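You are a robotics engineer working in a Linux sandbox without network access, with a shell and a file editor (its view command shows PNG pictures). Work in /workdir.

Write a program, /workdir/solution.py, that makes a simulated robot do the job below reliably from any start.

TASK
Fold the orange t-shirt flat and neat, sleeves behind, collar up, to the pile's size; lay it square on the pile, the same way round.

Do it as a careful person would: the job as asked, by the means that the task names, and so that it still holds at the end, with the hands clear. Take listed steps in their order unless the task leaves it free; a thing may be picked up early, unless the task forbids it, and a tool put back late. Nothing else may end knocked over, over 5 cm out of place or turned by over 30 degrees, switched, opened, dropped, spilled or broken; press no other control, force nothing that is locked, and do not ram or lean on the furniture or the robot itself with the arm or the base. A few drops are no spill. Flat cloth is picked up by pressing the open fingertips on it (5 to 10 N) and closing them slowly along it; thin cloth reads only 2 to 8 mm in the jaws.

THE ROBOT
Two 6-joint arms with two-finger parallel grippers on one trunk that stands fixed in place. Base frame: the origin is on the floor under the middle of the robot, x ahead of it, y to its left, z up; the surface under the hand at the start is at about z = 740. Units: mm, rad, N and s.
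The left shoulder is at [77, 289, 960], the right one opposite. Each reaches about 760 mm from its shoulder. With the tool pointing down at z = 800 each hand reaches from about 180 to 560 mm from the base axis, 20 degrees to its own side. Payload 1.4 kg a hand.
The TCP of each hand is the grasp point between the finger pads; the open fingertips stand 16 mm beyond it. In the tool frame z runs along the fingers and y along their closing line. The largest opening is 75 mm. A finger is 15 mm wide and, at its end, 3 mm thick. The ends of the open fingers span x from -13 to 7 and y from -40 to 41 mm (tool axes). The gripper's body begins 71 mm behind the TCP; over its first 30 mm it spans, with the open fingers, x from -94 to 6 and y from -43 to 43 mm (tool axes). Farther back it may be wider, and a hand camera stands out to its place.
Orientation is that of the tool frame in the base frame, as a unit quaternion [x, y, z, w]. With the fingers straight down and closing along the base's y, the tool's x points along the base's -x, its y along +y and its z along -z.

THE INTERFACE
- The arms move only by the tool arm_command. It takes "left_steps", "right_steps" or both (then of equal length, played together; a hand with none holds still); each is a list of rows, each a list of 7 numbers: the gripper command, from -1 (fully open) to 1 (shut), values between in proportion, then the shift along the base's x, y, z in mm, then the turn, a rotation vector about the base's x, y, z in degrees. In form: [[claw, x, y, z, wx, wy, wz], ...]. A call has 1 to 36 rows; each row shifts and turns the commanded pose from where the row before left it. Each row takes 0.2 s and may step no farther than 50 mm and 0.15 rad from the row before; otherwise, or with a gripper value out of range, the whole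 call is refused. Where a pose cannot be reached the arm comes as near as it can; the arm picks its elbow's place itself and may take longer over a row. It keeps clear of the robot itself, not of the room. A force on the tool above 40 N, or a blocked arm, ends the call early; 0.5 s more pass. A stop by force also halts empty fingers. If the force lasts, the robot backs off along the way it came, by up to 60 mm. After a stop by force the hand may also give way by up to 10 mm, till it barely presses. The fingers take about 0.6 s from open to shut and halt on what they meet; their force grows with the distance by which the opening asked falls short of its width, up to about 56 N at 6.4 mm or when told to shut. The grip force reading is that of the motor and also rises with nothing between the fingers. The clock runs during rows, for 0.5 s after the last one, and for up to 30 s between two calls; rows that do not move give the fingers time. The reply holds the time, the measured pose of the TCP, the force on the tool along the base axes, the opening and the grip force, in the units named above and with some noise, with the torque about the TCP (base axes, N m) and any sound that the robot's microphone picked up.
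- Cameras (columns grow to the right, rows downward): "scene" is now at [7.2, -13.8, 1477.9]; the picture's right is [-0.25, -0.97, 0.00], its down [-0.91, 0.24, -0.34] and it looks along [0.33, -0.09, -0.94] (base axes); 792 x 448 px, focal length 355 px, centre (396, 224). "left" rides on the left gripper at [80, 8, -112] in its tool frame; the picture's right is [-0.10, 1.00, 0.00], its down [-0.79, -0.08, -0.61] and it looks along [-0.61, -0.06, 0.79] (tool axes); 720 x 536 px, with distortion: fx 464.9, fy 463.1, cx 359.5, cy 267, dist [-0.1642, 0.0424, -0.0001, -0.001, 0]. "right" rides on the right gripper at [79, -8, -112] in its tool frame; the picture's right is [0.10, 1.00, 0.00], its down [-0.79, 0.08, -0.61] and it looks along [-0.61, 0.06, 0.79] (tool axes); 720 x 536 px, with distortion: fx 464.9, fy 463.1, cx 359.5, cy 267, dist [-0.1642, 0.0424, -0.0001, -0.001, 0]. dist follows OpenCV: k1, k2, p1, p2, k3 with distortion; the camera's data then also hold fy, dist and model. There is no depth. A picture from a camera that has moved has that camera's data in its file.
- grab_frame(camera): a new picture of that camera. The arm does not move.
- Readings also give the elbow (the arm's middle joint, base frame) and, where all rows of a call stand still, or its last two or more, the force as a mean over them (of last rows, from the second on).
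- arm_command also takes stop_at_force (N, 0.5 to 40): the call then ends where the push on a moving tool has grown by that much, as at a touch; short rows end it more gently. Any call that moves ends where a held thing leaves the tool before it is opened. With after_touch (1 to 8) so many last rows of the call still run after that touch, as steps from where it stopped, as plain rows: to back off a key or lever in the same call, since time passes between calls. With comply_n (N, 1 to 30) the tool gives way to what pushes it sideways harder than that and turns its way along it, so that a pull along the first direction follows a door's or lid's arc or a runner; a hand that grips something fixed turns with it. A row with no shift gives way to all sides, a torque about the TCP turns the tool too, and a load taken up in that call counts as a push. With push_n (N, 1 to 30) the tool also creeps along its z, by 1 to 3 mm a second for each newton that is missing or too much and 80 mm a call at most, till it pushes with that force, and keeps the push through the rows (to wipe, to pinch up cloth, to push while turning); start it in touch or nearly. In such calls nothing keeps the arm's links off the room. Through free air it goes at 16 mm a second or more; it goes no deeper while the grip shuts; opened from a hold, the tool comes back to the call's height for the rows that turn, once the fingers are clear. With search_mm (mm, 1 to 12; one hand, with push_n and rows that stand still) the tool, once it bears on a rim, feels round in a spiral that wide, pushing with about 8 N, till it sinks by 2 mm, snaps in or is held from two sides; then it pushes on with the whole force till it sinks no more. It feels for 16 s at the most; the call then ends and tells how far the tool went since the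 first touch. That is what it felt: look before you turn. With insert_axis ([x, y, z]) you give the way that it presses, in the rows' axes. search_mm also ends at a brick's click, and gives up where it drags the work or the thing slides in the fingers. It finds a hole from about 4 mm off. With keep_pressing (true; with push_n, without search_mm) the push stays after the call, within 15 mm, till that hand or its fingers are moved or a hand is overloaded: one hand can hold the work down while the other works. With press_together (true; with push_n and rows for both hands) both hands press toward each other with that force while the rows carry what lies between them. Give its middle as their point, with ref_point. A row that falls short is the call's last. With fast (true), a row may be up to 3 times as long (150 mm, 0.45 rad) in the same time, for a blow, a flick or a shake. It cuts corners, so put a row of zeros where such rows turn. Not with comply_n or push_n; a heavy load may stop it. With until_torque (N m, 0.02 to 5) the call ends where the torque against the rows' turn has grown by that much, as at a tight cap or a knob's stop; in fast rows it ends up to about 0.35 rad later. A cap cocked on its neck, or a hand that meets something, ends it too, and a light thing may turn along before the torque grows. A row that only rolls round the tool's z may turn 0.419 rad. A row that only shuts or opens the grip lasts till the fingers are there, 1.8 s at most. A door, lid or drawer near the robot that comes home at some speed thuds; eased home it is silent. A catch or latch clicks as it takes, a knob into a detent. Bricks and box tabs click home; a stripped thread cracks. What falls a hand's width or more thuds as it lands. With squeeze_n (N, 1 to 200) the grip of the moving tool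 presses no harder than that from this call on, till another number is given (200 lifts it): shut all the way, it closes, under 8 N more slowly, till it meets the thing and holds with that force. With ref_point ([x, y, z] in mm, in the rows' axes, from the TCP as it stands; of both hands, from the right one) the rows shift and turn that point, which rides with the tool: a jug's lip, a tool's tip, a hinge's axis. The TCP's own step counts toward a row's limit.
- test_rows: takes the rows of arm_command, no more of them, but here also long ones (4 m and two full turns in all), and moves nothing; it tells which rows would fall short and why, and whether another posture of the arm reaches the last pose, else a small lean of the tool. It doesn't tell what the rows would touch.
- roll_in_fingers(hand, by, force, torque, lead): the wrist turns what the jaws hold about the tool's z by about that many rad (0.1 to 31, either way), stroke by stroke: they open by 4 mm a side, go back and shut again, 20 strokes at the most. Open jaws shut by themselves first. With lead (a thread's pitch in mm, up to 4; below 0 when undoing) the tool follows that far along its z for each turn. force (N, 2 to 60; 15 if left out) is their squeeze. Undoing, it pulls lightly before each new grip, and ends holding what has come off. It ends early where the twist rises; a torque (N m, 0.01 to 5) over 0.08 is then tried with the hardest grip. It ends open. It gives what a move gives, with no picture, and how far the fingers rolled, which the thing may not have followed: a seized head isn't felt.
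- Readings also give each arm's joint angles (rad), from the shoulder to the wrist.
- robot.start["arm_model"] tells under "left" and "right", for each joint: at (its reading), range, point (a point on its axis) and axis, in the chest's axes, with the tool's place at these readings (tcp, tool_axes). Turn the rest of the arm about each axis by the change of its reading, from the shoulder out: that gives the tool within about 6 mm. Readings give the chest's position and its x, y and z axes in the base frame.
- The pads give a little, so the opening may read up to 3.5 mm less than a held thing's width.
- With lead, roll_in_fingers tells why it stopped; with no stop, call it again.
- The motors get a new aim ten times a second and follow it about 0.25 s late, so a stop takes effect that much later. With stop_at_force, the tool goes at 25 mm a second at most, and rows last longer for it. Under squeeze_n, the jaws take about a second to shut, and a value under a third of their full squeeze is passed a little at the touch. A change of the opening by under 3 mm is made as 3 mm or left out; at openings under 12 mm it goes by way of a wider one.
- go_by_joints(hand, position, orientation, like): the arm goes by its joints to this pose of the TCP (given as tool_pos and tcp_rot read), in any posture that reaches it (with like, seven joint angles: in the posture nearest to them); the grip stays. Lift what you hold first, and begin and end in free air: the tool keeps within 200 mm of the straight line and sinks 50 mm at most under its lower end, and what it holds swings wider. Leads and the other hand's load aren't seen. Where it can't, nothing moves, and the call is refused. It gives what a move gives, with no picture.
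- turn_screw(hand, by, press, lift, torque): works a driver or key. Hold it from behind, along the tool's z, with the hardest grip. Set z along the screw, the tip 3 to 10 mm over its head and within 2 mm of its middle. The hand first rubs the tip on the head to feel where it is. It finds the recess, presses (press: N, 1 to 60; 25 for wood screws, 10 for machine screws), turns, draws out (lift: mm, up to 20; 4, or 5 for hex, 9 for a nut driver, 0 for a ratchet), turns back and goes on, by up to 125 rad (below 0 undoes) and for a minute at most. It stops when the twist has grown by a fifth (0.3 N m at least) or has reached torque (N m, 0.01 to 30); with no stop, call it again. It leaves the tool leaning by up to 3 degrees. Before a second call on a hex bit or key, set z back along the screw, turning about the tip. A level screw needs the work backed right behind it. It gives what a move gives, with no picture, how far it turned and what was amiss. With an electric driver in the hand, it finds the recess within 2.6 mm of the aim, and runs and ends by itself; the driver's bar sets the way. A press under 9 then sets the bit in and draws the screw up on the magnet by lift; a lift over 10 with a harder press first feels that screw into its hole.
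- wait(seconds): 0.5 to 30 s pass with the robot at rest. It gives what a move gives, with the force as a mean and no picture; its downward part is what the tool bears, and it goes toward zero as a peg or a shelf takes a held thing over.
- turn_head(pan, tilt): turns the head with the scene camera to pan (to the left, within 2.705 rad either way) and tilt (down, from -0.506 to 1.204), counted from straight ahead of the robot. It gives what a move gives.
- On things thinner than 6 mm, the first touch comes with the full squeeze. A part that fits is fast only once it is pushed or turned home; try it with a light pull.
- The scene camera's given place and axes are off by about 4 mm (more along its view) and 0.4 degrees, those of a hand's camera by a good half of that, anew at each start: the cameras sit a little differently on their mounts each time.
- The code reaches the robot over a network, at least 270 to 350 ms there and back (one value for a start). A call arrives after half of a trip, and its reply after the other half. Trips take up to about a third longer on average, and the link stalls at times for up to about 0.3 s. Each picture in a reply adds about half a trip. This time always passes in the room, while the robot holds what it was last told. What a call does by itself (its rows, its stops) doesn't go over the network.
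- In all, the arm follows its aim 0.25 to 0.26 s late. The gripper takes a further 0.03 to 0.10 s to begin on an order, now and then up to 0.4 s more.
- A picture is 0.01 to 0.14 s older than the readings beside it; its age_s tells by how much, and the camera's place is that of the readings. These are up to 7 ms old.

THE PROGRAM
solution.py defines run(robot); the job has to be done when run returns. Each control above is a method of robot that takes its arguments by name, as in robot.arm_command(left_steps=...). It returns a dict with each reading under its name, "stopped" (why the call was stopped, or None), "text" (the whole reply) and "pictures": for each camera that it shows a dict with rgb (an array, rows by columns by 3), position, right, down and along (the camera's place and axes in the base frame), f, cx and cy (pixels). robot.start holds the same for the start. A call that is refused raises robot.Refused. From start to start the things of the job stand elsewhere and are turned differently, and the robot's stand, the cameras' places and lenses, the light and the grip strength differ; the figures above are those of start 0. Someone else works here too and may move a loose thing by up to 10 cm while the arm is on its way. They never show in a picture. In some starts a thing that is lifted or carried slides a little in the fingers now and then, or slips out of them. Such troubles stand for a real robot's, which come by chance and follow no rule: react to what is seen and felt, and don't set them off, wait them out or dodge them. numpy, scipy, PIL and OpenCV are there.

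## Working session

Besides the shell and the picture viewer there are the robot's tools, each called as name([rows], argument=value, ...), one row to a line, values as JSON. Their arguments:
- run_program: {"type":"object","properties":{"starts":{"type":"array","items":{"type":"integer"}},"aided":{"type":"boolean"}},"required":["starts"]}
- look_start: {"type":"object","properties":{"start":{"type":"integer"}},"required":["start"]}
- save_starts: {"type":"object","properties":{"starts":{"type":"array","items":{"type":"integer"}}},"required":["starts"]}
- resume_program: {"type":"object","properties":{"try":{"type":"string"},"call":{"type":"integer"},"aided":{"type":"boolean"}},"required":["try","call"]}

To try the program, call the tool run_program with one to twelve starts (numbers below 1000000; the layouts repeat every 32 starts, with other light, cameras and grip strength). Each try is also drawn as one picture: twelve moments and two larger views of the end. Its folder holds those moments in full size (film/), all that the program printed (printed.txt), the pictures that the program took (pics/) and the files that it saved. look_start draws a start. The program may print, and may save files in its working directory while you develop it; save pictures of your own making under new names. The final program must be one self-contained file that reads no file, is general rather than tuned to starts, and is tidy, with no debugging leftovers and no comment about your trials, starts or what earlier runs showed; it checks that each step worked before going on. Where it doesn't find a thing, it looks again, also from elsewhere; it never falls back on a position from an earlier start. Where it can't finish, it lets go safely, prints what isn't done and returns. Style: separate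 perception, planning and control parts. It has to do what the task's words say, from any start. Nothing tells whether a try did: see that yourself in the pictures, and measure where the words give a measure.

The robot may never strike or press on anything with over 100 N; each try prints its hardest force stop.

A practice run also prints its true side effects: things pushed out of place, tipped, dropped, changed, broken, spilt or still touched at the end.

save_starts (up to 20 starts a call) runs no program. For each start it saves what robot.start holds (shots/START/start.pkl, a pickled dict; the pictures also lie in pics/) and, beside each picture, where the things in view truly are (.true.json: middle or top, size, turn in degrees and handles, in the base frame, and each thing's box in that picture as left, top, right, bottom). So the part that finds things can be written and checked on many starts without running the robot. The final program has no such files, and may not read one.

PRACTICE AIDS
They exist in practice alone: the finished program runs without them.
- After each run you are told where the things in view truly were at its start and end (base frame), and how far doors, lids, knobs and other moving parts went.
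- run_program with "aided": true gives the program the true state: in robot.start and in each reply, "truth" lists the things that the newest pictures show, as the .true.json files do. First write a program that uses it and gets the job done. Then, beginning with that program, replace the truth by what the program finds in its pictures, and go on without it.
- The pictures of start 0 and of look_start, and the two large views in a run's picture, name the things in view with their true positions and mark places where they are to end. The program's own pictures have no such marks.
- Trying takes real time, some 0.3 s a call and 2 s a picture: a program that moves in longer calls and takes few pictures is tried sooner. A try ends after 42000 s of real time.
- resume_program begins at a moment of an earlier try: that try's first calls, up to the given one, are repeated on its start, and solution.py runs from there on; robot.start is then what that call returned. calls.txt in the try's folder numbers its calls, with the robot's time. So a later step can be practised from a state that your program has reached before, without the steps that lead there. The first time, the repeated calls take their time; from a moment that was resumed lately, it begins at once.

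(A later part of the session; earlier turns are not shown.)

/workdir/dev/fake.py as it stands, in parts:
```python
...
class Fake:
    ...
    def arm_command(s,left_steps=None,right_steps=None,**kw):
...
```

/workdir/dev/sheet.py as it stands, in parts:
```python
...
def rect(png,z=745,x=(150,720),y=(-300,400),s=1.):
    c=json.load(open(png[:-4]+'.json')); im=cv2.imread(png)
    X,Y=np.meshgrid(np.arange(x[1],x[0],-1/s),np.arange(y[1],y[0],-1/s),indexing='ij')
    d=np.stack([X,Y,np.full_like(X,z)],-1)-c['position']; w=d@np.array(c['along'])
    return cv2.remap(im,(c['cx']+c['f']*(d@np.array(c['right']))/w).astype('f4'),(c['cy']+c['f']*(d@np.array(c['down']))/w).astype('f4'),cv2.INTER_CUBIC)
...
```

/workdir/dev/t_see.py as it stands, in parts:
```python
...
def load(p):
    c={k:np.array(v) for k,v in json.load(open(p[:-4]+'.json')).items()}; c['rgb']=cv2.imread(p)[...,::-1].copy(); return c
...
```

```bash
cd /workdir/dev; cat p1_see.py; cat sheet.py t_see.py dry.py fake.py
```

```text
# ---------------------------------------------------------------- perception

VIEW_X, VIEW_Y, VIEW_STEP = (140.0, 900.0), (-720.0, 640.0), 2.0

Shirt = namedtuple("Shirt", "frame length width outline")      # outline in the frame's own axes
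Oblong = namedtuple("Oblong", "frame length width taper bulge")


def square(size):
    return np.ones((size, size), np.uint8)


class View:
    """A scene picture resampled on a level plane (rows along x, columns along y), split by colour."""

    def __init__(self, picture, height):
        x = np.arange(*VIEW_X, VIEW_STEP, dtype=np.float32)[:, None]
        y = np.arange(*VIEW_Y, VIEW_STEP, dtype=np.float32)[None, :]
        eye = np.asarray(picture["position"], float)

        def along(name):
            axis = picture[name]
            return (x - eye[0]) * axis[0] + (y - eye[1]) * axis[1] + (TABLE_Z + height - eye[2]) * axis[2]

        depth = along("along")
        column = (picture["cx"] + picture["f"] * along("right") / depth).astype(np.float32)
        row = (picture["cy"] + picture["f"] * along("down") / depth).astype(np.float32)
        image = cv2.remap(np.ascontiguousarray(picture["rgb"]), column, row, cv2.INTER_LINEAR)
        self.image = cv2.blur(image.astype(np.float32), (2, 2))
        r, g, b = cv2.split(self.image)
        self.orange = (r > 1.15 * g) & (r > 1.4 * b) & (r > 50)
        self.blue = (b > 1.2 * g) & (b > 1.6 * r) & (b > 60)
        self.table = (g > 1.08 * r) & (g > 1.04 * b) & (g > 35)

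    @staticmethod
    def contour(mask, least_area):
        """Row and column of the pixels round the largest patch of the mask, or None."""
        mask = cv2.morphologyEx(mask.astype(np.uint8), cv2.MORPH_OPEN, square(3))
        contours = cv2.findContours(mask, cv2.RETR_EXTERNAL, cv2.CHAIN_APPROX_NONE)[0]
        largest = max(contours, key=cv2.contourArea, default=None)
        if largest is None or cv2.contourArea(largest) * VIEW_STEP ** 2 < least_area:
            return None
        return largest[:, 0, ::-1]

    @staticmethod
    def points(pixels):
        return (pixels - 0.5) * VIEW_STEP + [VIEW_X[0], VIEW_Y[0]]

    def outline(self, mask, least_area=12000):
        pixels = self.contour(mask, least_area)
        return None if pixels is None else self.points(pixels)

    def free_outline(self):
        """The part of the shirt's outline that borders on the table, not on something in front of it."""
        pixels = self.contour(self.orange, 6000)
        if pixels is None:
            return None
        other = cv2.morphologyEx((~self.orange & ~self.table).astype(np.uint8), cv2.MORPH_OPEN, square(5))
        free = pixels[cv2.dilate(other, square(9))[pixels[:, 0], pixels[:, 1]] == 0]
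        return self.points(free) if len(free) > 40 else None

    def near_edge(self):
        """The x at which the table top comes into sight in front of the robot."""
        ahead = slice(int((-150 - VIEW_Y[0]) / VIEW_STEP), int((300 - VIEW_Y[0]) / VIEW_STEP))
        covered = (self.table | self.orange)[:, ahead].mean(axis=1) > 0.9
        return VIEW_X[0] + VIEW_STEP * np.argmax(covered)


def fit_line(points):
    """Slope and offset of the second coordinate over the first, leaving out stray points."""
    kept = points
    for _ in range(3):
        line = np.polyfit(kept[:, 0], kept[:, 1], 1)
        miss = np.abs(np.polyval(line, points[:, 0]) - points[:, 1])
        kept = points[miss <= max(2.0, 2.0 * np.median(miss))]
    return line


def find_shirt(view):
    """The spread-out shirt, by the mirror axis of its outline; None if there is no such shape."""
    outline = view.free_outline()
    if outline is None:
        return None
    tree, middle = cKDTree(outline), (outline.max(axis=0) + outline.min(axis=0)) / 2

    def frame_at(axis):
        return Frame(middle, axis[0]).moved(0, axis[1])

    def asymmetry(axis, cap):
        frame = frame_at(axis)
        return np.minimum(tree.query(frame.placed(frame.local(outline[::8]) * [1, -1]))[0], cap).mean()

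    axis = min(((angle, shift) for angle in range(0, 180, 5) for shift in (-25, 0, 25)),
               key=lambda guess: asymmetry(guess, 40))
    for cap in (30, 8):
        simplex = np.array(axis) + [[0, 0], [cap / 8, 0], [0, cap / 2]]
        axis = minimize(asymmetry, axis, (cap,), "Nelder-Mead", options={"initial_simplex": simplex, "xatol": 0.1}).x
    frame = frame_at(axis)
    u, v = frame.local(outline).T
    if u[np.argmax(np.abs(v))] < (u.min() + u.max()) / 2:
        frame, u, v = frame.moved(0, 0, 180), -u, -v
    length = u.max() - u.min()
    body = np.abs(v[(u > u.min() + 0.1 * length) & (u < u.min() + 0.5 * length)])
    if asymmetry(axis, 8) > 5.5 or len(body) < 40 or np.abs(v).max() < 1.2 * np.median(body):
        return None
    hem = u[(u < u.min() + 25) & (np.abs(v) < 0.8 * np.median(body))]
    frame = frame.moved(np.median(hem) if len(hem) > 20 else u.min(), 0)
    own = frame.local(outline)
    return Shirt(frame, own[:, 0].max(), 2 * np.median(body), own)


def follow(shape, frame, outline):
    """The frame shifted and turned till the shape (in its axes) lies on the outline, and the share that does."""
    tree = cKDTree(outline)
    shape = shape[::4]
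    for reach in (80, 50, 30, 30, 20, 20, 12, 12, 8, 8, 8):
        distance, index = tree.query(frame.placed(shape))
        near = distance < reach
        if near.sum() < 10:
            return frame, 0.0
        own, seen = shape[near], outline[index[near]]
        a, b = own - own.mean(axis=0), seen - seen.mean(axis=0)
        angle = math.degrees(math.atan2(np.sum(a[:, 0] * b[:, 1] - a[:, 1] * b[:, 0]), np.sum(a * b)))
        frame = Frame(seen.mean(axis=0), angle).moved(*-own.mean(axis=0))
    return frame, np.mean(tree.query(frame.placed(shape))[0] < 10)


def find_oblong(outline, angle):
    """A folded garment whose collar points roughly along angle; the frame is in the middle of its lower edge."""
    if outline is None:
        return None
    middle, _, tilt = cv2.minAreaRect(outline.astype(np.float32))
    frame = Frame(middle, (tilt - angle + 45) % 90 - 45 + angle)
    own = frame.local(outline)
    half = own.max(axis=0)
    sides = [own[(np.abs(own[:, 0] + 0.08 * half[0]) < 0.72 * half[0]) & (side * own[:, 1] > 0)] for side in (1, -1)]
    if min(len(side) for side in sides) < 20:
        return None
    left, right = (fit_line(side) for side in sides)
    frame = frame.moved(0, (left[1] + right[1]) / 2, math.degrees(math.atan((left[0] + right[0]) / 2)))
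    u, v = frame.local(outline).T
    width = left[1] - right[1]
    lower = u[(u < 0) & (np.abs(v) < 0.4 * width)]
    if len(lower) < 10:
        return None
    start = np.percentile(lower, 35)
    bulge = max(np.abs(v).max() - width / 2, start - u.min())
    return Oblong(frame.moved(start, 0), u.max() - start, width, math.degrees(left[0] - right[0]), bulge)


def find_fingertip(picture, tip, tool):
    """Where the shut fingers, read to be at tip, appear to end on the level plane through them; or None."""
    height = tip[2] - TABLE_Z
    image = View(picture, height).image.max(axis=2)
    row, column = np.round((tip[:2] - [VIEW_X[0], VIEW_Y[0]]) / VIEW_STEP).astype(int)
    patch = cv2.resize(image[row - 20:row + 21, column - 20:column + 21], None, fx=4, fy=4,
                       interpolation=cv2.INTER_CUBIC)
    dark = patch < 0.6 * np.percentile(patch, 2) + 0.4 * np.percentile(patch, 55)
    pixels = View.contour(dark, 4000)
    if pixels is None:
        return None
    points = View.points((pixels - 1.5) / 4 + [row - 20, column - 20])
    sight = tip - picture["position"]
    forward = (tool[:, 2] - sight * tool[2, 2] / sight[2])[:2]
    ahead = points @ forward / np.linalg.norm(forward)
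    seen = points[ahead > ahead.max() - 3].mean(axis=0)
    return seen if np.linalg.norm(seen - tip[:2]) < 25 else None


class Eyes:
    """The scene camera, with its place corrected so that it agrees with the hands."""

    def __init__(self, robot):
        self.robot = robot
        self.offset = np.zeros(3)
        self.face()

    def face(self, pan=-0.1, tilt=1.1):
        self.robot.turn_head(pan=pan, tilt=tilt)

    def picture(self):
        picture = dict(self.robot.grab_frame(camera="scene")["pictures"]["scene"])
        picture["position"] = np.asarray(picture["position"], float) - self.offset
        return picture

    def look(self, height):
        return View(self.picture(), height)

    def calibrate(self, poses):
        """Takes out the offset between the shut fingertips as read and as seen."""
        picture = self.picture()
        seen = [(find_fingertip(picture, tip, tool), tip[:2]) for tip, tool in poses]
        offsets = [point - tip for point, tip in seen if point is not None]
        log('calibration', offsets)  #DEV
        if offsets:
            self.offset[:2] += np.mean(offsets, axis=0)
        return bool(offsets)


# contact sheet of rectified scene pictures: sheet.py RUN cols(indices of scene pics) [starts]
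import sys,glob,json,numpy as np,cv2
def rect(png,z=745,x=(150,720),y=(-300,400),s=1.):
    c=json.load(open(png[:-4]+'.json')); im=cv2.imread(png)
    X,Y=np.meshgrid(np.arange(x[1],x[0],-1/s),np.arange(y[1],y[0],-1/s),indexing='ij')
    d=np.stack([X,Y,np.full_like(X,z)],-1)-c['position']; w=d@np.array(c['along'])
    return cv2.remap(im,(c['cx']+c['f']*(d@np.array(c['right']))/w).astype('f4'),(c['cy']+c['f']*(d@np.array(c['down']))/w).astype('f4'),cv2.INTER_CUBIC)
def sheet(run,cols,starts=None,s=.55,out='/tmp/s.png',per=1,**kw):
    dirs=[f'/workdir/runs/{run}_start{k}' for k in starts] if starts else sorted(glob.glob(f'/workdir/runs/{run}_*'))
    rows=[]
    for d in dirs:
        P=sorted(glob.glob(d+'/pics/*_scene.png')); r=[]
        for c in cols:
            ok=-len(P)<=c<len(P); im=rect(P[c if ok else 0],s=s,**kw)*ok
            im=im.astype('u1'); cv2.putText(im,d.split('start')[-1]+':'+str(c),(4,16),0,.55,(0,0,0),2); r.append(im)
        rows.append(np.hstack(r))
    while len(rows)%per: rows.append(rows[0]*0)
    cv2.imwrite(out,np.vstack([np.hstack(rows[i:i+per]) for i in range(0,len(rows),per)]))
if __name__=='__main__':
    sheet(sys.argv[1],eval(sys.argv[2]),eval(sys.argv[3]) if len(sys.argv)>3 else None)
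import glob,json,re,sys,time
exec(open('/workdir/dev/p0_head.py').read()); exec(open('/workdir/dev/p1_see.py').read())
np.set_printoptions(precision=0,suppress=True,linewidth=200)
def load(p):
    c={k:np.array(v) for k,v in json.load(open(p[:-4]+'.json')).items()}; c['rgb']=cv2.imread(p)[...,::-1].copy(); return c
def pics(run,k): return sorted(glob.glob(f'/workdir/runs/{run}_start{k}/pics/*_scene.png'))
if __name__=='__main__':
  for k in [13,6,29,24,26,8,3,11,20,22]:
    P=pics('008',k); L=open(f'/workdir/runs/008_start{k}/log.txt').read()
    fr=re.findall(r'frame \[([^\]]*)\] (\S+)',L)
    t=time.time(); v=View(load(P[1]),2); s=find_shirt(v); t=time.time()-t
    print(k,'%.2fs'%t,'edge',v.near_edge(),s and (s.frame.origin[:2],round(s.frame.angle,1),round(s.length),round(s.width)),fr[1],end=' ')
    if s:
        o=View(load(P[3]),3).free_outline(); F,share=follow(s.outline[s.outline[:,1]<50],s.frame,o); print('A',F.origin[:2],round(F.angle,1),round(share,2),fr[2],end=' ')
    v=View(load(P[5]),6); q=find_oblong(v.outline(v.orange),90); print('strip',np.round(q[1:]))
    v=View(load(P[-1]),31); q=find_oblong(v.outline(v.blue),0); T=[t for t in json.load(open(f'/workdir/shots/{k}/pics/000_scene.true.json'))['things'] if 'blue' in t['name']]
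    v=View(load(P[1]),31); q=find_oblong(v.outline(v.blue),0)
    print('    pile',q and (q.frame(q.length/2,0)[:2],round(q.frame.angle,1),np.round(q[1:])),T and (T[0]['centre'],T[0]['yaw']+90))
# dry run: every pose is kept over the cloth, perception after the first look is predicted
_move=Hands.move
def _dry_move(s,keys):
    def up(k):
        t=np.array(k.tip,float); floor=TABLE_Z+(22 if t[1]>JOB[0].ypile else 62)+(abs(k.tool[2,1])*20 if k.tool is not None else 8)
        t[2]=max(t[2],floor+(t[2]%2.4)); return k._replace(tip=t)
    return _move(s,{h:[up(k) for k in own] for h,own in keys.items()})
Hands.move=_dry_move
Hands.holds=lambda s,h:True
JOB=[]
def snap(j): pass
def run(robot):
    pick(robot); j=Job(Spy(robot)); JOB.append(j); j.ypile=-1000
    j.calibrate(); picture=j.eyes.picture(); view=View(picture,2)
    j.pile,j.edge=j.see_pile(picture),view.near_edge(); shirt=j.see_shirt(view); G=work_place(j.edge,j.pile); j.ypile=G.origin[1]-20
    j.turn_shirt(shirt,G); F=Frame(G.origin+[-2,-12,0],90)
    j.fold_side(shirt,F,1,dict.fromkeys(HANDS,P['vA']),P['drag'][0]); F=F.moved(0,20)
    j.fold_side(shirt,F,-1,dict.fromkeys(HANDS,P['vB']),P['drag'][1])
    strip=Oblong(F,440,185,0,0)
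    def see(height,angle):
        f=sys._getframe(1).f_locals
        return Oblong(f['K'],232,185,0,0) if 'K' in f else Oblong(Frame(f['G'].origin,P['phi']),440,185,0,0)
    j.see_oblong=see
    rest(j,strip)
def true_offset(j): pass
# kinematic stand-in for the robot: checks row limits and reach
import sys,pickle,json,glob,numpy as np,cv2
from scipy.spatial.transform import Rotation as Rot
sys.path.insert(0,'/workdir/dev')
import kin
class Fake:
    class Refused(Exception): pass
    def __init__(s,n,pic=None):
        s.start=pickle.load(open(f'/workdir/shots/{n}/start.pkl','rb')); s.start['truth']=json.load(open(f'/workdir/shots/{n}/pics/000_scene.true.json'))['things']
        s.st=dict(s.start); s.st['stopped']=None; s.arms=kin.load(n); s.q={h:s.arms[h].q0 for h in s.arms}; s.n=n; s.pic=pic
    def arm_command(s,left_steps=None,right_steps=None,**kw):
        s.st=dict(s.st)
        for h,rr in(('left',left_steps),('right',right_steps)):
            if rr is None: continue
            assert 1<=len(rr)<=36; n=len(rr)
            p=np.array(s.st[h+'_tool_pos']);R=Rot.from_quat(s.st[h+'_tcp_rot'])
            for r in rr:
                assert -1<=r[0]<=1 and np.linalg.norm(r[1:4])<=50.0001 and np.radians(np.linalg.norm(r[4:]))<=.15,r
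                p=p+r[1:4];R=Rot.from_rotvec(np.radians(r[4:]))*R
                s.q[h],e=s.arms[h].ik(p,R.as_matrix(),s.q[h])
                if e>2: print('!!! unreachable',s.n,'t=%.1f'%s.st['time'],h,p.round(),round(e))
            s.st[h+'_tool_pos']=list(p);s.st[h+'_tcp_rot']=list(R.as_quat()); s.st[h+'_width']=max(5,(1-rr[-1][0])*37.5)
        s.st['time']+=.2*n+.8
        return s.st
    def grab_frame(s,camera):
        s.st['time']+=.45; s.st=dict(s.st)
        d=s.pic or f'/workdir/shots/{s.n}/pics/000_scene'; c={k:np.array(v) for k,v in json.load(open(d+'.json')).items()}; c['rgb']=cv2.imread(d+'.png')[...,::-1].copy()
        s.st['pictures']={'scene':c,'right':c,'left':c}; return s.st
    def turn_head(s,**k): return s.st
    def wait(s,**k): return s.st
if __name__=='__main__':
    sys.path.insert(0,'/workdir'); import solution as S
    for n in sys.argv[1:]:
        f=Fake(int(n)); T=f.start['truth']; o=[t for t in T if 'orange' in t['name']][0]; b=[t for t in T if 'orange' not in t['name']][0]
        c=np.array(o['own_corners'])[:,:2]; hem=c[:2].mean(0); d=np.array(o['neck'][:2])-hem
        S.Job.see_pile=lambda s,p:S.Oblong(S.Frame(b['centre'],b['yaw']+90).moved(-114,0),229,189,0,0)
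        S.Job.see_shirt=lambda s,v:S.Shirt(S.Frame(hem,np.degrees(np.arctan2(d[1],d[0]))),442,332,None)
        S.View.near_edge=lambda s:max(190,hem[0]-75); S.Eyes.calibrate=lambda s,p:True
        if hasattr(S,'JOB'): S.JOB.clear()
        S.log('== start',n); S.run(f); print(n,'time',round(f.st['time']))
```

```bash
cd /workdir/dev; ls ../runs | grep 008; ls ../runs/008_start13/pics ../runs/008_start13 ../runs/008_start13/film; cat e6.py | head -120
```

```text
008_start11
008_start13
008_start20
008_start22
008_start24
008_start25
008_start26
008_start29
008_start3
008_start4
008_start6
008_start8
../runs/008_start13:
calls.txt
film
film.png
log.txt
pics
printed.txt
solution.py

../runs/008_start13/film:
00_0s.png
01_14s.png
02_14s.png
03_23s.png
04_30s.png
05_36s.png
06_44s.png
07_47s.png
08_56s.png
09_66s.png
10_71s.png
11_72s.png

../runs/008_start13/pics:
000_left.json
000_left.png
000_right.json
000_right.png
000_scene.json
000_scene.png
007_scene.json
007_scene.png
011_scene.json
011_scene.png
016_scene.json
016_scene.png
020_scene.json
020_scene.png
025_scene.json
025_scene.png
029_scene.json
029_scene.png
030_right.json
030_right.png
032_scene.json
032_scene.png
034_scene.json
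034_scene.png
035_right.json
035_right.png
039_scene.json
039_scene.png
PA=[(165,250,35),(150,190,25),(20,100,28)]
PB=[(130,250,35),(125,195,25),(30,165,28),(-50,90,28)]
PC=[(210,250,35),(200,190,25),(50,100,28)]
D=dict(w0=0,f0=6,L=(320,150),R=(55,-105),spread=2,roll=1.,w=45,f=8,v0=92,top=(213,146),arch=False,drag=(25,8),zend=10,lean=0,un=60,uf=365,sp=30,
       wc=50,fc=8,um=218,path=PA,eoff=-5,zc=18,wr=50,leanc=0)
VAR={29:dict(),
     20:dict(w0=50,w=32,wc=70,wr=70,top=(215,152)),
     25:dict(arch=True,path=PB,wc=35,wr=35),
     13:dict(w0=30,top=(185,150),arch=True,path=PC),
     4:dict(top=(245,135),wc=70,wr=70,path=PB,leanc=25),
     6:dict(f0=4,lean=25,drag=(45,20),zc=6,wr=70),
     22:dict(w0=50,f0=4,un=40,uf=385,w=55,top=(205,140),wc=60,zc=6,wr=70),
     24:dict(roll=.7,un=90,uf=345,path=PC,leanc=25),
     26:dict(w=32,top=(190,145),drag=(25,20),wc=75,fc=12,wr=75),
     11:dict(L=(300,150),w=38,f=6,sp=45,path=PB,zc=6,wr=70),
     8:dict(L=(300,150),w0=50,v0=85,wc=40,wr=40,path=PC),
     3:dict(L=(300,150),spread=6,w=38,arch=True,top=(230,150),wc=60,wr=60)}
HEM={29:(205,40),20:(210,86),25:(205,58),13:(207,-10),4:(193,27),6:(231,7),22:(220,104),24:(240,82),26:(233,75),11:(349,71),8:(266,-46),3:(306,91)}
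def run(robot):
    b=Bot(robot)
    F=frame_of(truth(robot.start['truth'])); P={**D,**VAR[min(HEM,key=lambda k:np.linalg.norm(F.o-HEM[k]))]}; log(P)
    pile=b.pile=truth(robot.start['truth'],'blue')
    robot.turn_head(pan=-.1,tilt=1.1)
    G=Frame((430,max(-190,pile['centre'][1]+175)),94)
    rotate2(b,F,G,P); park2(b); b.snap(tag='rotated')
    side_fold2(b,frame_of(truth(b.truth)),1,P)
    pic=side_fold2(b,frame_of(truth(b.truth),(1,2,4)),-1,P)
    carry(b,strip_frame(pic),P)
```

```bash
cd /workdir/dev; python - <<'E'
from sheet import *
import glob,re
rows=[]
S=[13,6,29,20,25,4,22,24,26,11,8,3]
for k in S:
    P=sorted(glob.glob(f'/workdir/runs/008_start{k}/pics/*_scene.png'))
    import json
    T=[t for t in json.load(open(f'/workdir/shots/{k}/pics/000_scene.true.json'))['things'] if 'blue' in t['name']][0]
    cx,cy=T['centre'][:2]
    a=rect(P[5],x=(280,560),y=(-230,330),s=.7); a=np.rot90(a,-1).copy()
    b=rect(P[-1],z=790,x=(cx-196,cx+196),y=(cy-170,cy+170),s=1.)
    a=cv2.resize(a,(196,b.shape[0])); im=np.hstack([a,b]); cv2.putText(im,str(k),(4,16),0,.55,(0,0,0),2); rows.append(im)
cv2.imwrite('/tmp/s.png',np.vstack([np.hstack(rows[i:i+3]) for i in range(0,12,3)]))
E
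grep -n "def carry" -A32 devlib2.py
```

```text
53:def carry(b,S,P):
54-    h='right'; arm=b.arms[h]; w=P['wc']
55-    tip=S(P['um'],0); R=level(arm,tip,S.ang-90)
56-    pinch2(b,{h:tip},{h:R},w,np.zeros(3),force=P['fc'],soft=3)
57-    b.move('hang',{h:[K(tip+[0,0,40],R,None,25),K(S(P['um']+20,0,290),R,None,35)]})
58-    b.snap(tag='hanging'); b.snap('right')
59-    t=truth(b.truth,'blue') or b.pile; Q=Frame(t['centre'],t['yaw']+90); top=42
60-    R=pointing_down(Q.ang-90); end=-114.5+w/2+P['eoff']
61-    path=[K(Q(x,0,top+z),R,None,sp) for x,z,sp in P['path']]
62-    R_end=turn(flat(Q.v),np.clip(215-Q(end,0)[0],0,22)-(P['leanc'] if Q(end,0)[0]>260 else 0))@R
63-    b.move('over',{h:path[:1]}); b.snap(tag='over')
64-    b.move('lay',{h:path[1:]+[K(Q(end+25,0,top+28),R_end,None,25),K(Q(end,0,top+P['zc']),R_end,None,15)]})
65-    b.snap(tag='laid'); b.snap('right')
66-    release2(b,[h],P['wr'],shift=np.array([25.,0,0]))
67-    b.move('away',{h:[K((330,-640,930),pointing_down(-70),None,50)]}); b.snap(tag='end')
```

View /tmp/s.png

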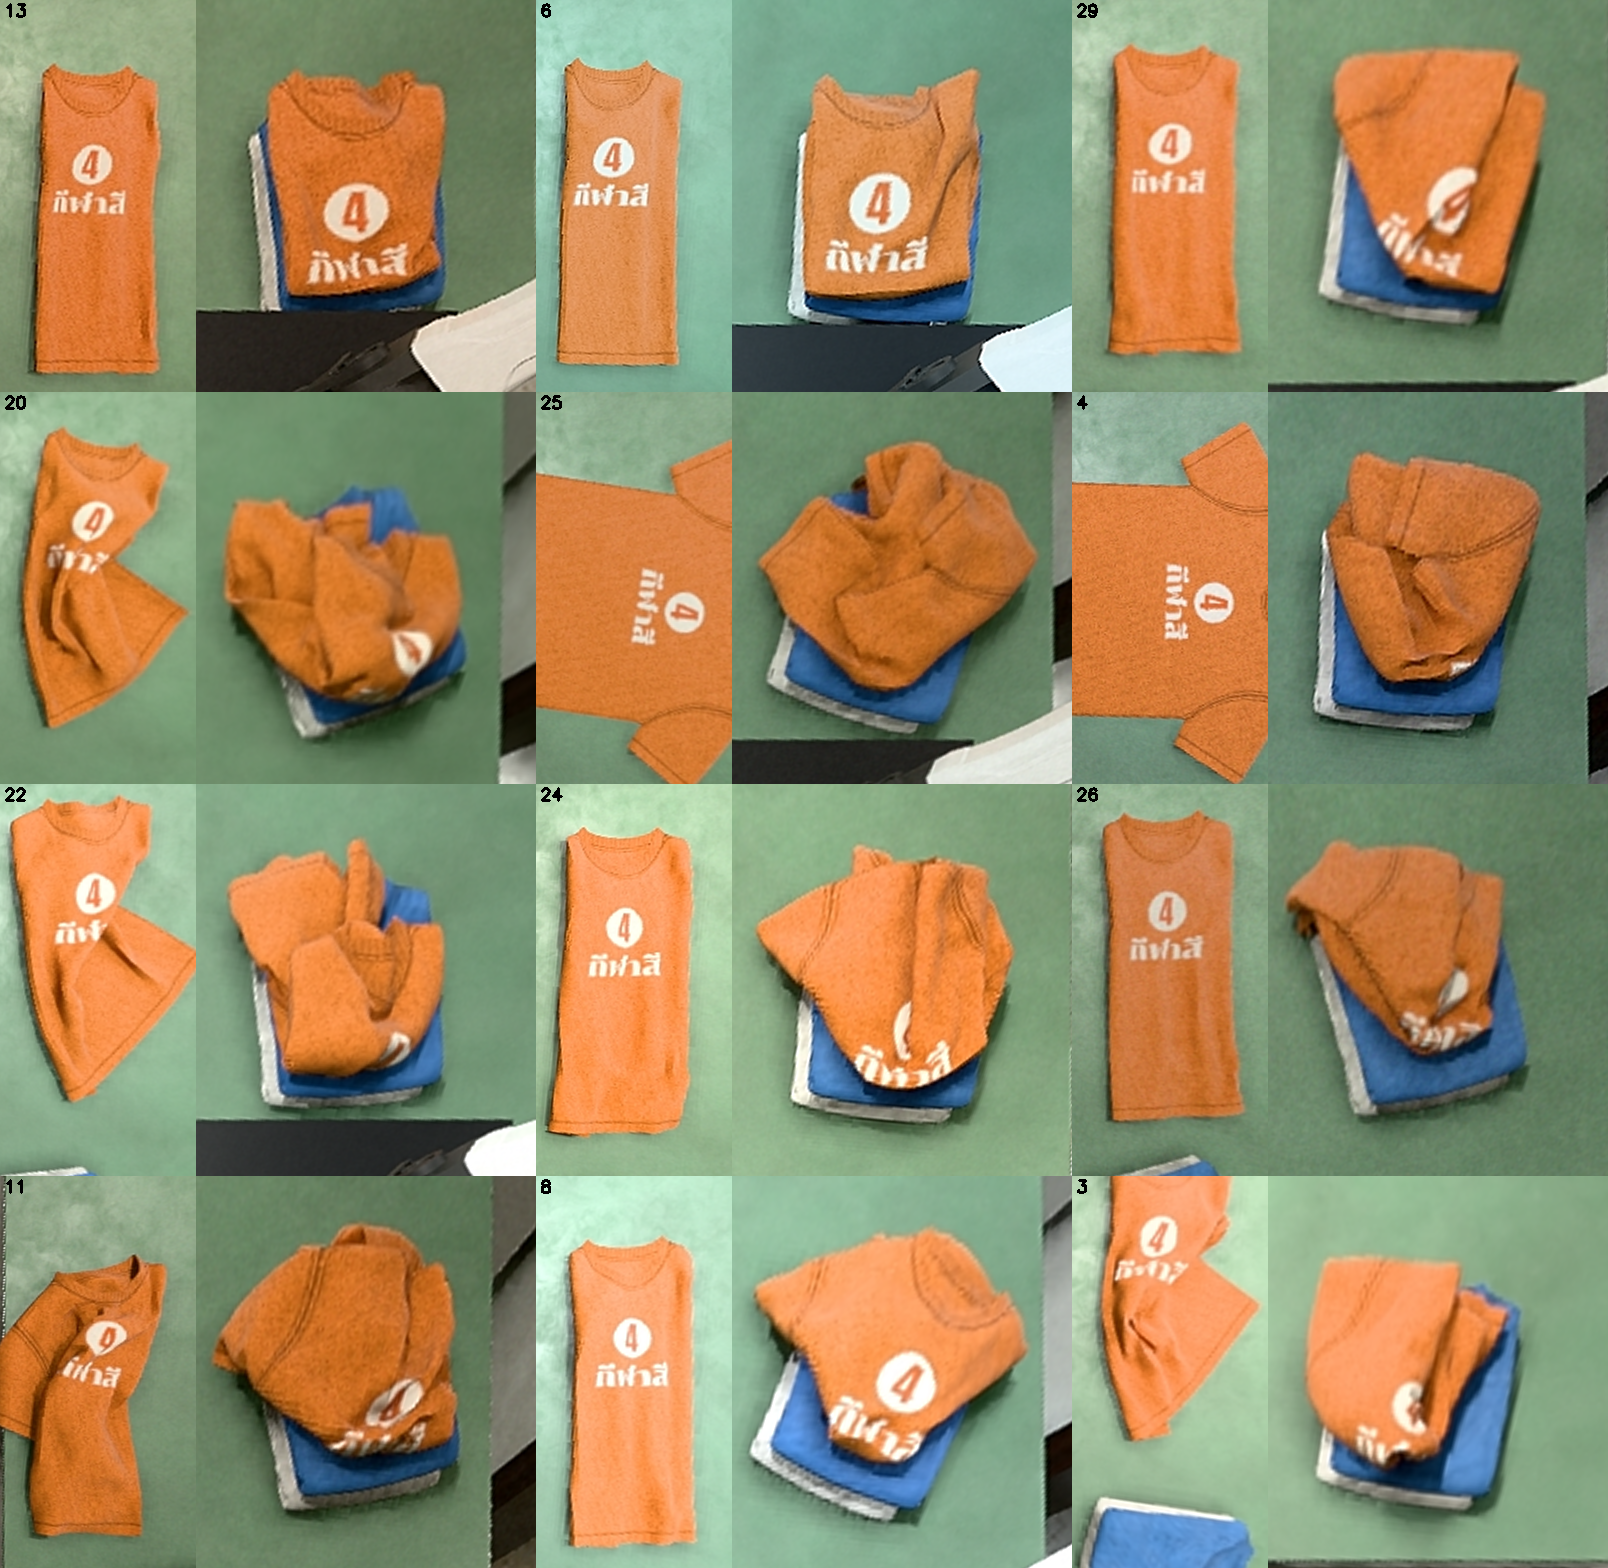

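```bash
cd /workdir; python - <<'E'
import json
for k in (0,13,6):
    T=json.load(open(f'shots/{k}/pics/000_scene.true.json'))
    for t in T['things']: print(k,json.dumps(t)[:900])
E
cat runs/008_start13/printed.txt | tail -20; grep -n "pinch" runs/008_start13/log.txt | tail -3;  grep -n "pinch" runs/008_start6/log.txt | tail -1; for k in 29 24 26 8; do grep "pinch" runs/008_start$k/log.txt | tail -1; done
```

```text
0 {"name": "orange t-shirt", "centre": [464.0, -24.0, 742.0], "corners": [[257.0, -220.0, 742.0], [612.0, -259.0, 743.0], [544.0, 241.0, 743.0], [212.0, 110.0, 742.0]], "top_z": 748.0, "own_corners": [[212.0, 110.0, 742.0], [257.0, -220.0, 742.0], [612.0, -259.0, 743.0], [544.0, 241.0, 743.0]], "lies_open": 1.0, "neck": [665.0, 3.0, 742.0], "box": [264, 78, 458, 266]}
0 {"name": "folded blue t-shirt", "centre": [303.0, -463.0, 771.0], "size": [189.0, 229.0, 21.0], "yaw": -90.0, "tilt": 0, "foot_top_z": [761.0, 782.0], "box": [505, 126, 610, 214]}
0 {"name": "folded white t-shirt", "centre": [302.0, -461.0, 750.0], "size": [189.0, 229.0, 21.0], "yaw": -92.0, "tilt": 0, "foot_top_z": [738.0, 762.0], "box": [502, 143, 547, 219]}
13 {"name": "orange t-shirt", "centre": [438.0, -16.0, 742.0], "corners": [[203.0, -177.0, 742.0], [547.0, -271.0, 743.0], [559.0, 233.0, 743.0], [211.0, 156.0, 742.0]], "top_z": 748.0, "own_corners": [[211.0, 156.0, 742.0], [203.0, -177.0, 742.0], [547.0, -271.0, 743.0], [559.0, 233.0, 743.0]], "lies_open": 1.0, "neck": [641.0, -21.0, 742.0], "box": [349, 130, 516, 281]}
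13 {"name": "folded blue t-shirt", "centre": [293.0, -383.0, 771.0], "size": [189.0, 229.0, 21.0], "yaw": -85.0, "tilt": 0, "foot_top_z": [761.0, 782.0], "box": [525, 214, 606, 300]}
13 {"name": "folded white t-shirt", "centre": [294.0, -377.0, 750.0], "size": [189.0, 229.0, 21.0], "yaw": -88.0, "tilt": 0, "foot_top_z": [738.0, 762.0], "box": [521, 223, 537, 294]}
6 {"name": "orange t-shirt", "centre": [462.0, 21.0, 742.0], "corners": [[241.0, -159.0, 742.0], [592.0, -224.0, 743.0], [561.0, 280.0, 743.0], [221.0, 173.0, 742.0]], "top_z": 748.0, "own_corners": [[221.0, 173.0, 742.0], [241.0, -159.0, 742.0], [592.0, -224.0, 743.0], [561.0, 280.0, 743.0]], "lies_open": 1.0, "neck": [665.0, 33.0, 742.0], "box": [313, 145, 479, 312]}
6 {"name": "folded blue t-shirt", "centre": [299.0, -353.0, 771.0], "size": [189.0, 229.0, 21.0], "yaw": -94.0, "tilt": 0, "foot_top_z": [761.0, 782.0], "box": [511, 225, 602, 322]}
6 {"name": "folded white t-shirt", "centre": [297.0, -354.0, 750.0], "size": [189.0, 229.0, 21.0], "yaw": -96.0, "tilt": 0, "foot_top_z": [738.0, 762.0], "box": [507, 235, 590, 324]}
8:[563s t=19.8] pinch(22)  | l [349. 156. 739.] e[-4.  1. 11.] r[0. 0. 0.] F[-5.  2.  7.] w3.7 g22.9 | r [ 351. -147.  741.] e[-4.  2. 13.] r[-0.  0. -0.] F[-6. -1.  9.] w3.5 g22.4
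16:[1141s t=35.9] pinch(23)  | l [498. 153. 738.] e[19. -1. 18.] r[-0. -3. -0.] F[ 7. -2.  6.] w3.3 g22.4 | r [ 498. -148.  741.] e[20.  3. 21.] r[ 0. -4.  0.] F[6. 2. 6.] w3.3 g33.2
24:[2006s t=52.8] pinch(25)  | l [300. 480. 880.] e[-0. -0. -0.] r[-0.  0.  0.] F[2. 1. 0.] w30.1 g0.0 | r [421.  22. 745.] e[ 4.  6. 23.] r[ 1. -1. -0.] F[-4. -2.  6.] w6.6 g13.3
24:[2066s t=52.4] pinch(25)  | l [302. 482. 879.] e[ 2.  2. -1.] r[0. 0. 0.] F[ 3.  1. -1.] w30.6 g0.1 | r [404.  36. 747.] e[ 6.  7. 24.] r[ 2. -1.  0.] F[-2. -2.  9.] w6.3 g27.2
[2266s t=54.7] pinch(25)  | l [302. 479. 878.] e[ 2. -1. -2.] r[-0.  0. -0.] F[ 1. -0. -1.] w30.4 g0.1 | r [431.  54. 744.] e[ 7.  8. 23.] r[ 2. -1.  0.] F[-3. -4.  5.] w6.5 g11.0
[2266s t=53.7] pinch(25)  | l [303. 483. 878.] e[ 3.  3. -2.] r[0. 0. 0.] F[ 4.  1. -0.] w29.6 g0.1 | r [412.  63. 744.] e[ 5. 11. 23.] r[ 3. -1.  0.] F[2. 3. 7.] w4.6 g8.3
[2053s t=50.0] pinch(29)  | l [302. 482. 878.] e[ 2.  2. -2.] r[0. 0. 0.] F[3. 2. 0.] w29.7 g0.0 | r [432.  89. 749.] e[13. 17. 30.] r[ 4. -2.  0.] F[6. 6. 9.] w3.1 g51.0
[2235s t=52.6] pinch(24)  | l [303. 482. 878.] e[ 3.  2. -2.] r[ 0. -0.  0.] F[ 3.  0. -1.] w29.7 g0.1 | r [420.  27. 743.] e[ 4.  3. 19.] r[ 1. -0. -0.] F[-6. -4.  6.] w3.3 g51.1
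```

```bash
cd /workdir/dev; python - <<'E'
import cv2,glob,numpy as np
rows=[]
for k in (13,6,29,24,26,8):
    P=sorted(glob.glob(f'/workdir/runs/008_start{k}/pics/*_scene.png')); R=sorted(glob.glob(f'/workdir/runs/008_start{k}/pics/*_right.png'))
    a=cv2.imread(P[6])[90:330,260:560]; b=cv2.imread(P[7])[60:300,440:740]; c=cv2.resize(cv2.imread(R[1]),(322,240))
    im=np.hstack([a,c,b]); cv2.putText(im,str(k),(4,16),0,.55,(0,0,0),2); rows.append(im)
cv2.imwrite('/tmp/s.png',np.vstack([np.hstack(rows[i:i+2]) for i in range(0,6,2)]))
E
```

```text
(no output)
```

View /tmp/s.png

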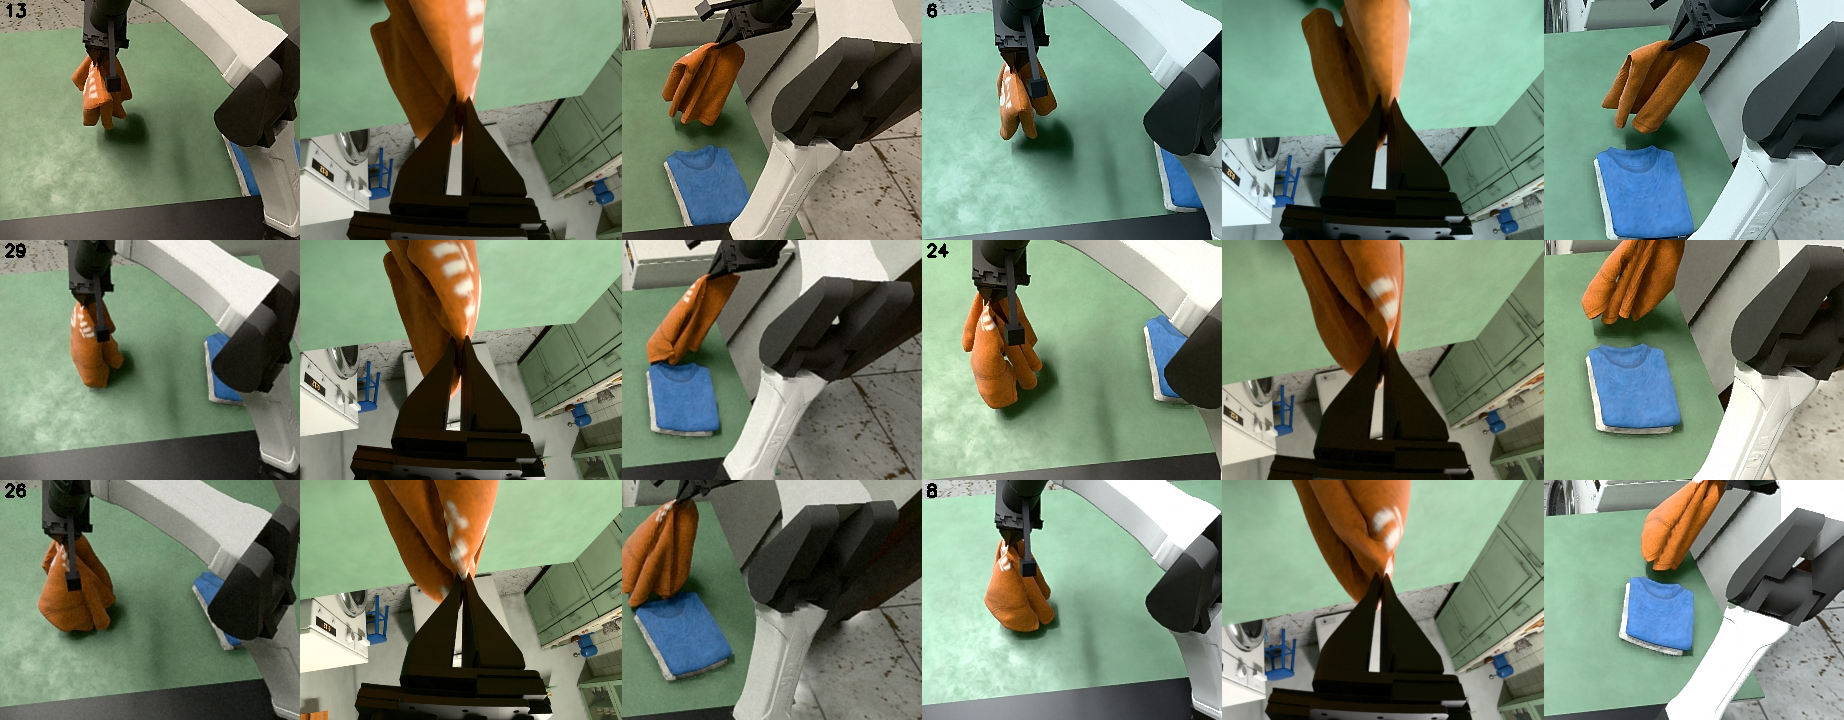

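```bash
cd /workdir; cp solution.py dev/sol_e7.py; cat > solution.py <<'E'
import time
def run(robot):
    t=time.time(); print('begin',time.strftime('%H:%M:%S'),robot.start.get('time'))
    for i in range(2): robot.arm_command(right_steps=[[-1,0,0,(-1)**i*3,0,0,0]]*10)
    print('end',time.strftime('%H:%M:%S'))
E
head -8 runs/009_start13/calls.txt | cut -c1-150; cat runs/010_start13/calls.txt | cut -c1-110
```

```text
1 1.4 s turn_head
2 4.8 s arm_command
3 5.1 s grab_frame
4 8.9 s arm_command
5 9.2 s grab_frame
6 12.7 s arm_command
7 17.4 s arm_command
8 18.8 s arm_command
1 1.4 s turn_head
2 3.4 s arm_command
3 3.7 s grab_frame
4 7.4 s arm_command
5 7.8 s grab_frame
6 8.3 s grab_frame
7 11.9 s arm_command
8 17.2 s arm_command
9 18.9 s arm_command
10 23.5 s arm_command
11 23.9 s grab_frame
12 27.1 s arm_command
13 30.4 s arm_command
14 32.9 s arm_command
15 36.0 s arm_command
16 38.3 s arm_command
17 41.6 s arm_command
18 41.9 s grab_frame
19 46.4 s arm_command
20 49.8 s arm_command
21 52.5 s arm_command
22 55.3 s arm_command
23 57.5 s arm_command
24 60.8 s arm_command
25 61.1 s grab_frame
26 64.4 s arm_command
27 68.3 s arm_command
28 70.0 s arm_command
29 73.1 s arm_command
30 73.4 s grab_frame
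31 78.2 s arm_command
32 81.6 s arm_command
33 84.2 s arm_command
34 84.6 s grab_frame
35 88.4 s arm_command
36 90.7 s arm_command
37 94.5 s arm_command
38 94.9 s grab_frame
39 95.4 s grab_frame
40 99.1 s arm_command
41 100.6 s arm_command
42 103.8 s arm_command
43 104.1 s grab_frame
44 107.2 s arm_command
45 107.6 s grab_frame
46 112.4 s arm_command
47 114.7 s arm_command
48 118.7 s arm_command
49 119.0 s grab_frame
```

resume_program(try="009_start13", call=2)

```text
start 13: the program ran to its end; ended at 11 s after 2 calls; force stops 0; side effects: none; picture: runs/011_start13/film.png
truly, at the start (base frame, mm): orange t-shirt middle [438.0, -16.0, 742.0], its own corners (two of the hem, then the upper outer ends) [[211.0, 156.0, 742.0], [203.0, -177.0, 742.0], [547.0, -271.0, 743.0], [559.0, 233.0, 743.0]], the middle of its top edge [641.0, -21.0, 742.0], 100% lying open; folded blue t-shirt middle [293.0, -383.0, 771.0], turned -85.0 degrees; folded white t-shirt middle [294.0, -377.0, 750.0], turned -88.0 degrees
truly, at the end (base frame, mm): orange t-shirt middle [438.0, -16.0, 742.0], its own corners (two of the hem, then the upper outer ends) [[211.0, 156.0, 742.0], [203.0, -177.0, 742.0], [547.0, -271.0, 743.0], [559.0, 233.0, 743.0]], the middle of its top edge [641.0, -21.0, 742.0], 100% lying open; folded blue t-shirt middle [293.0, -383.0, 771.0], turned -85.0 degrees; folded white t-shirt middle [294.0, -377.0, 750.0], turned -88.0 degrees
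begin 20:16:06 4.8
end 20:16:21
```

resume_program(try="009_start6", call=2)

```text
start 6: the program ran to its end; ended at 11 s after 2 calls; force stops 0; side effects: none; picture: runs/012_start6/film.png
truly, at the start (base frame, mm): orange t-shirt middle [462.0, 21.0, 742.0], its own corners (two of the hem, then the upper outer ends) [[221.0, 173.0, 742.0], [241.0, -159.0, 742.0], [592.0, -224.0, 743.0], [561.0, 280.0, 743.0]], the middle of its top edge [665.0, 33.0, 742.0], 100% lying open; folded blue t-shirt middle [299.0, -353.0, 771.0], turned -94.0 degrees; folded white t-shirt middle [297.0, -354.0, 750.0], turned -96.0 degrees
truly, at the end (base frame, mm): orange t-shirt middle [462.0, 21.0, 742.0], its own corners (two of the hem, then the upper outer ends) [[221.0, 173.0, 742.0], [241.0, -159.0, 742.0], [592.0, -224.0, 743.0], [561.0, 280.0, 743.0]], the middle of its top edge [665.0, 33.0, 742.0], 100% lying open; folded blue t-shirt middle [299.0, -353.0, 771.0], turned -94.0 degrees; folded white t-shirt middle [297.0, -354.0, 750.0], turned -96.0 degrees
begin 20:17:23 4.8
end 20:17:39
```

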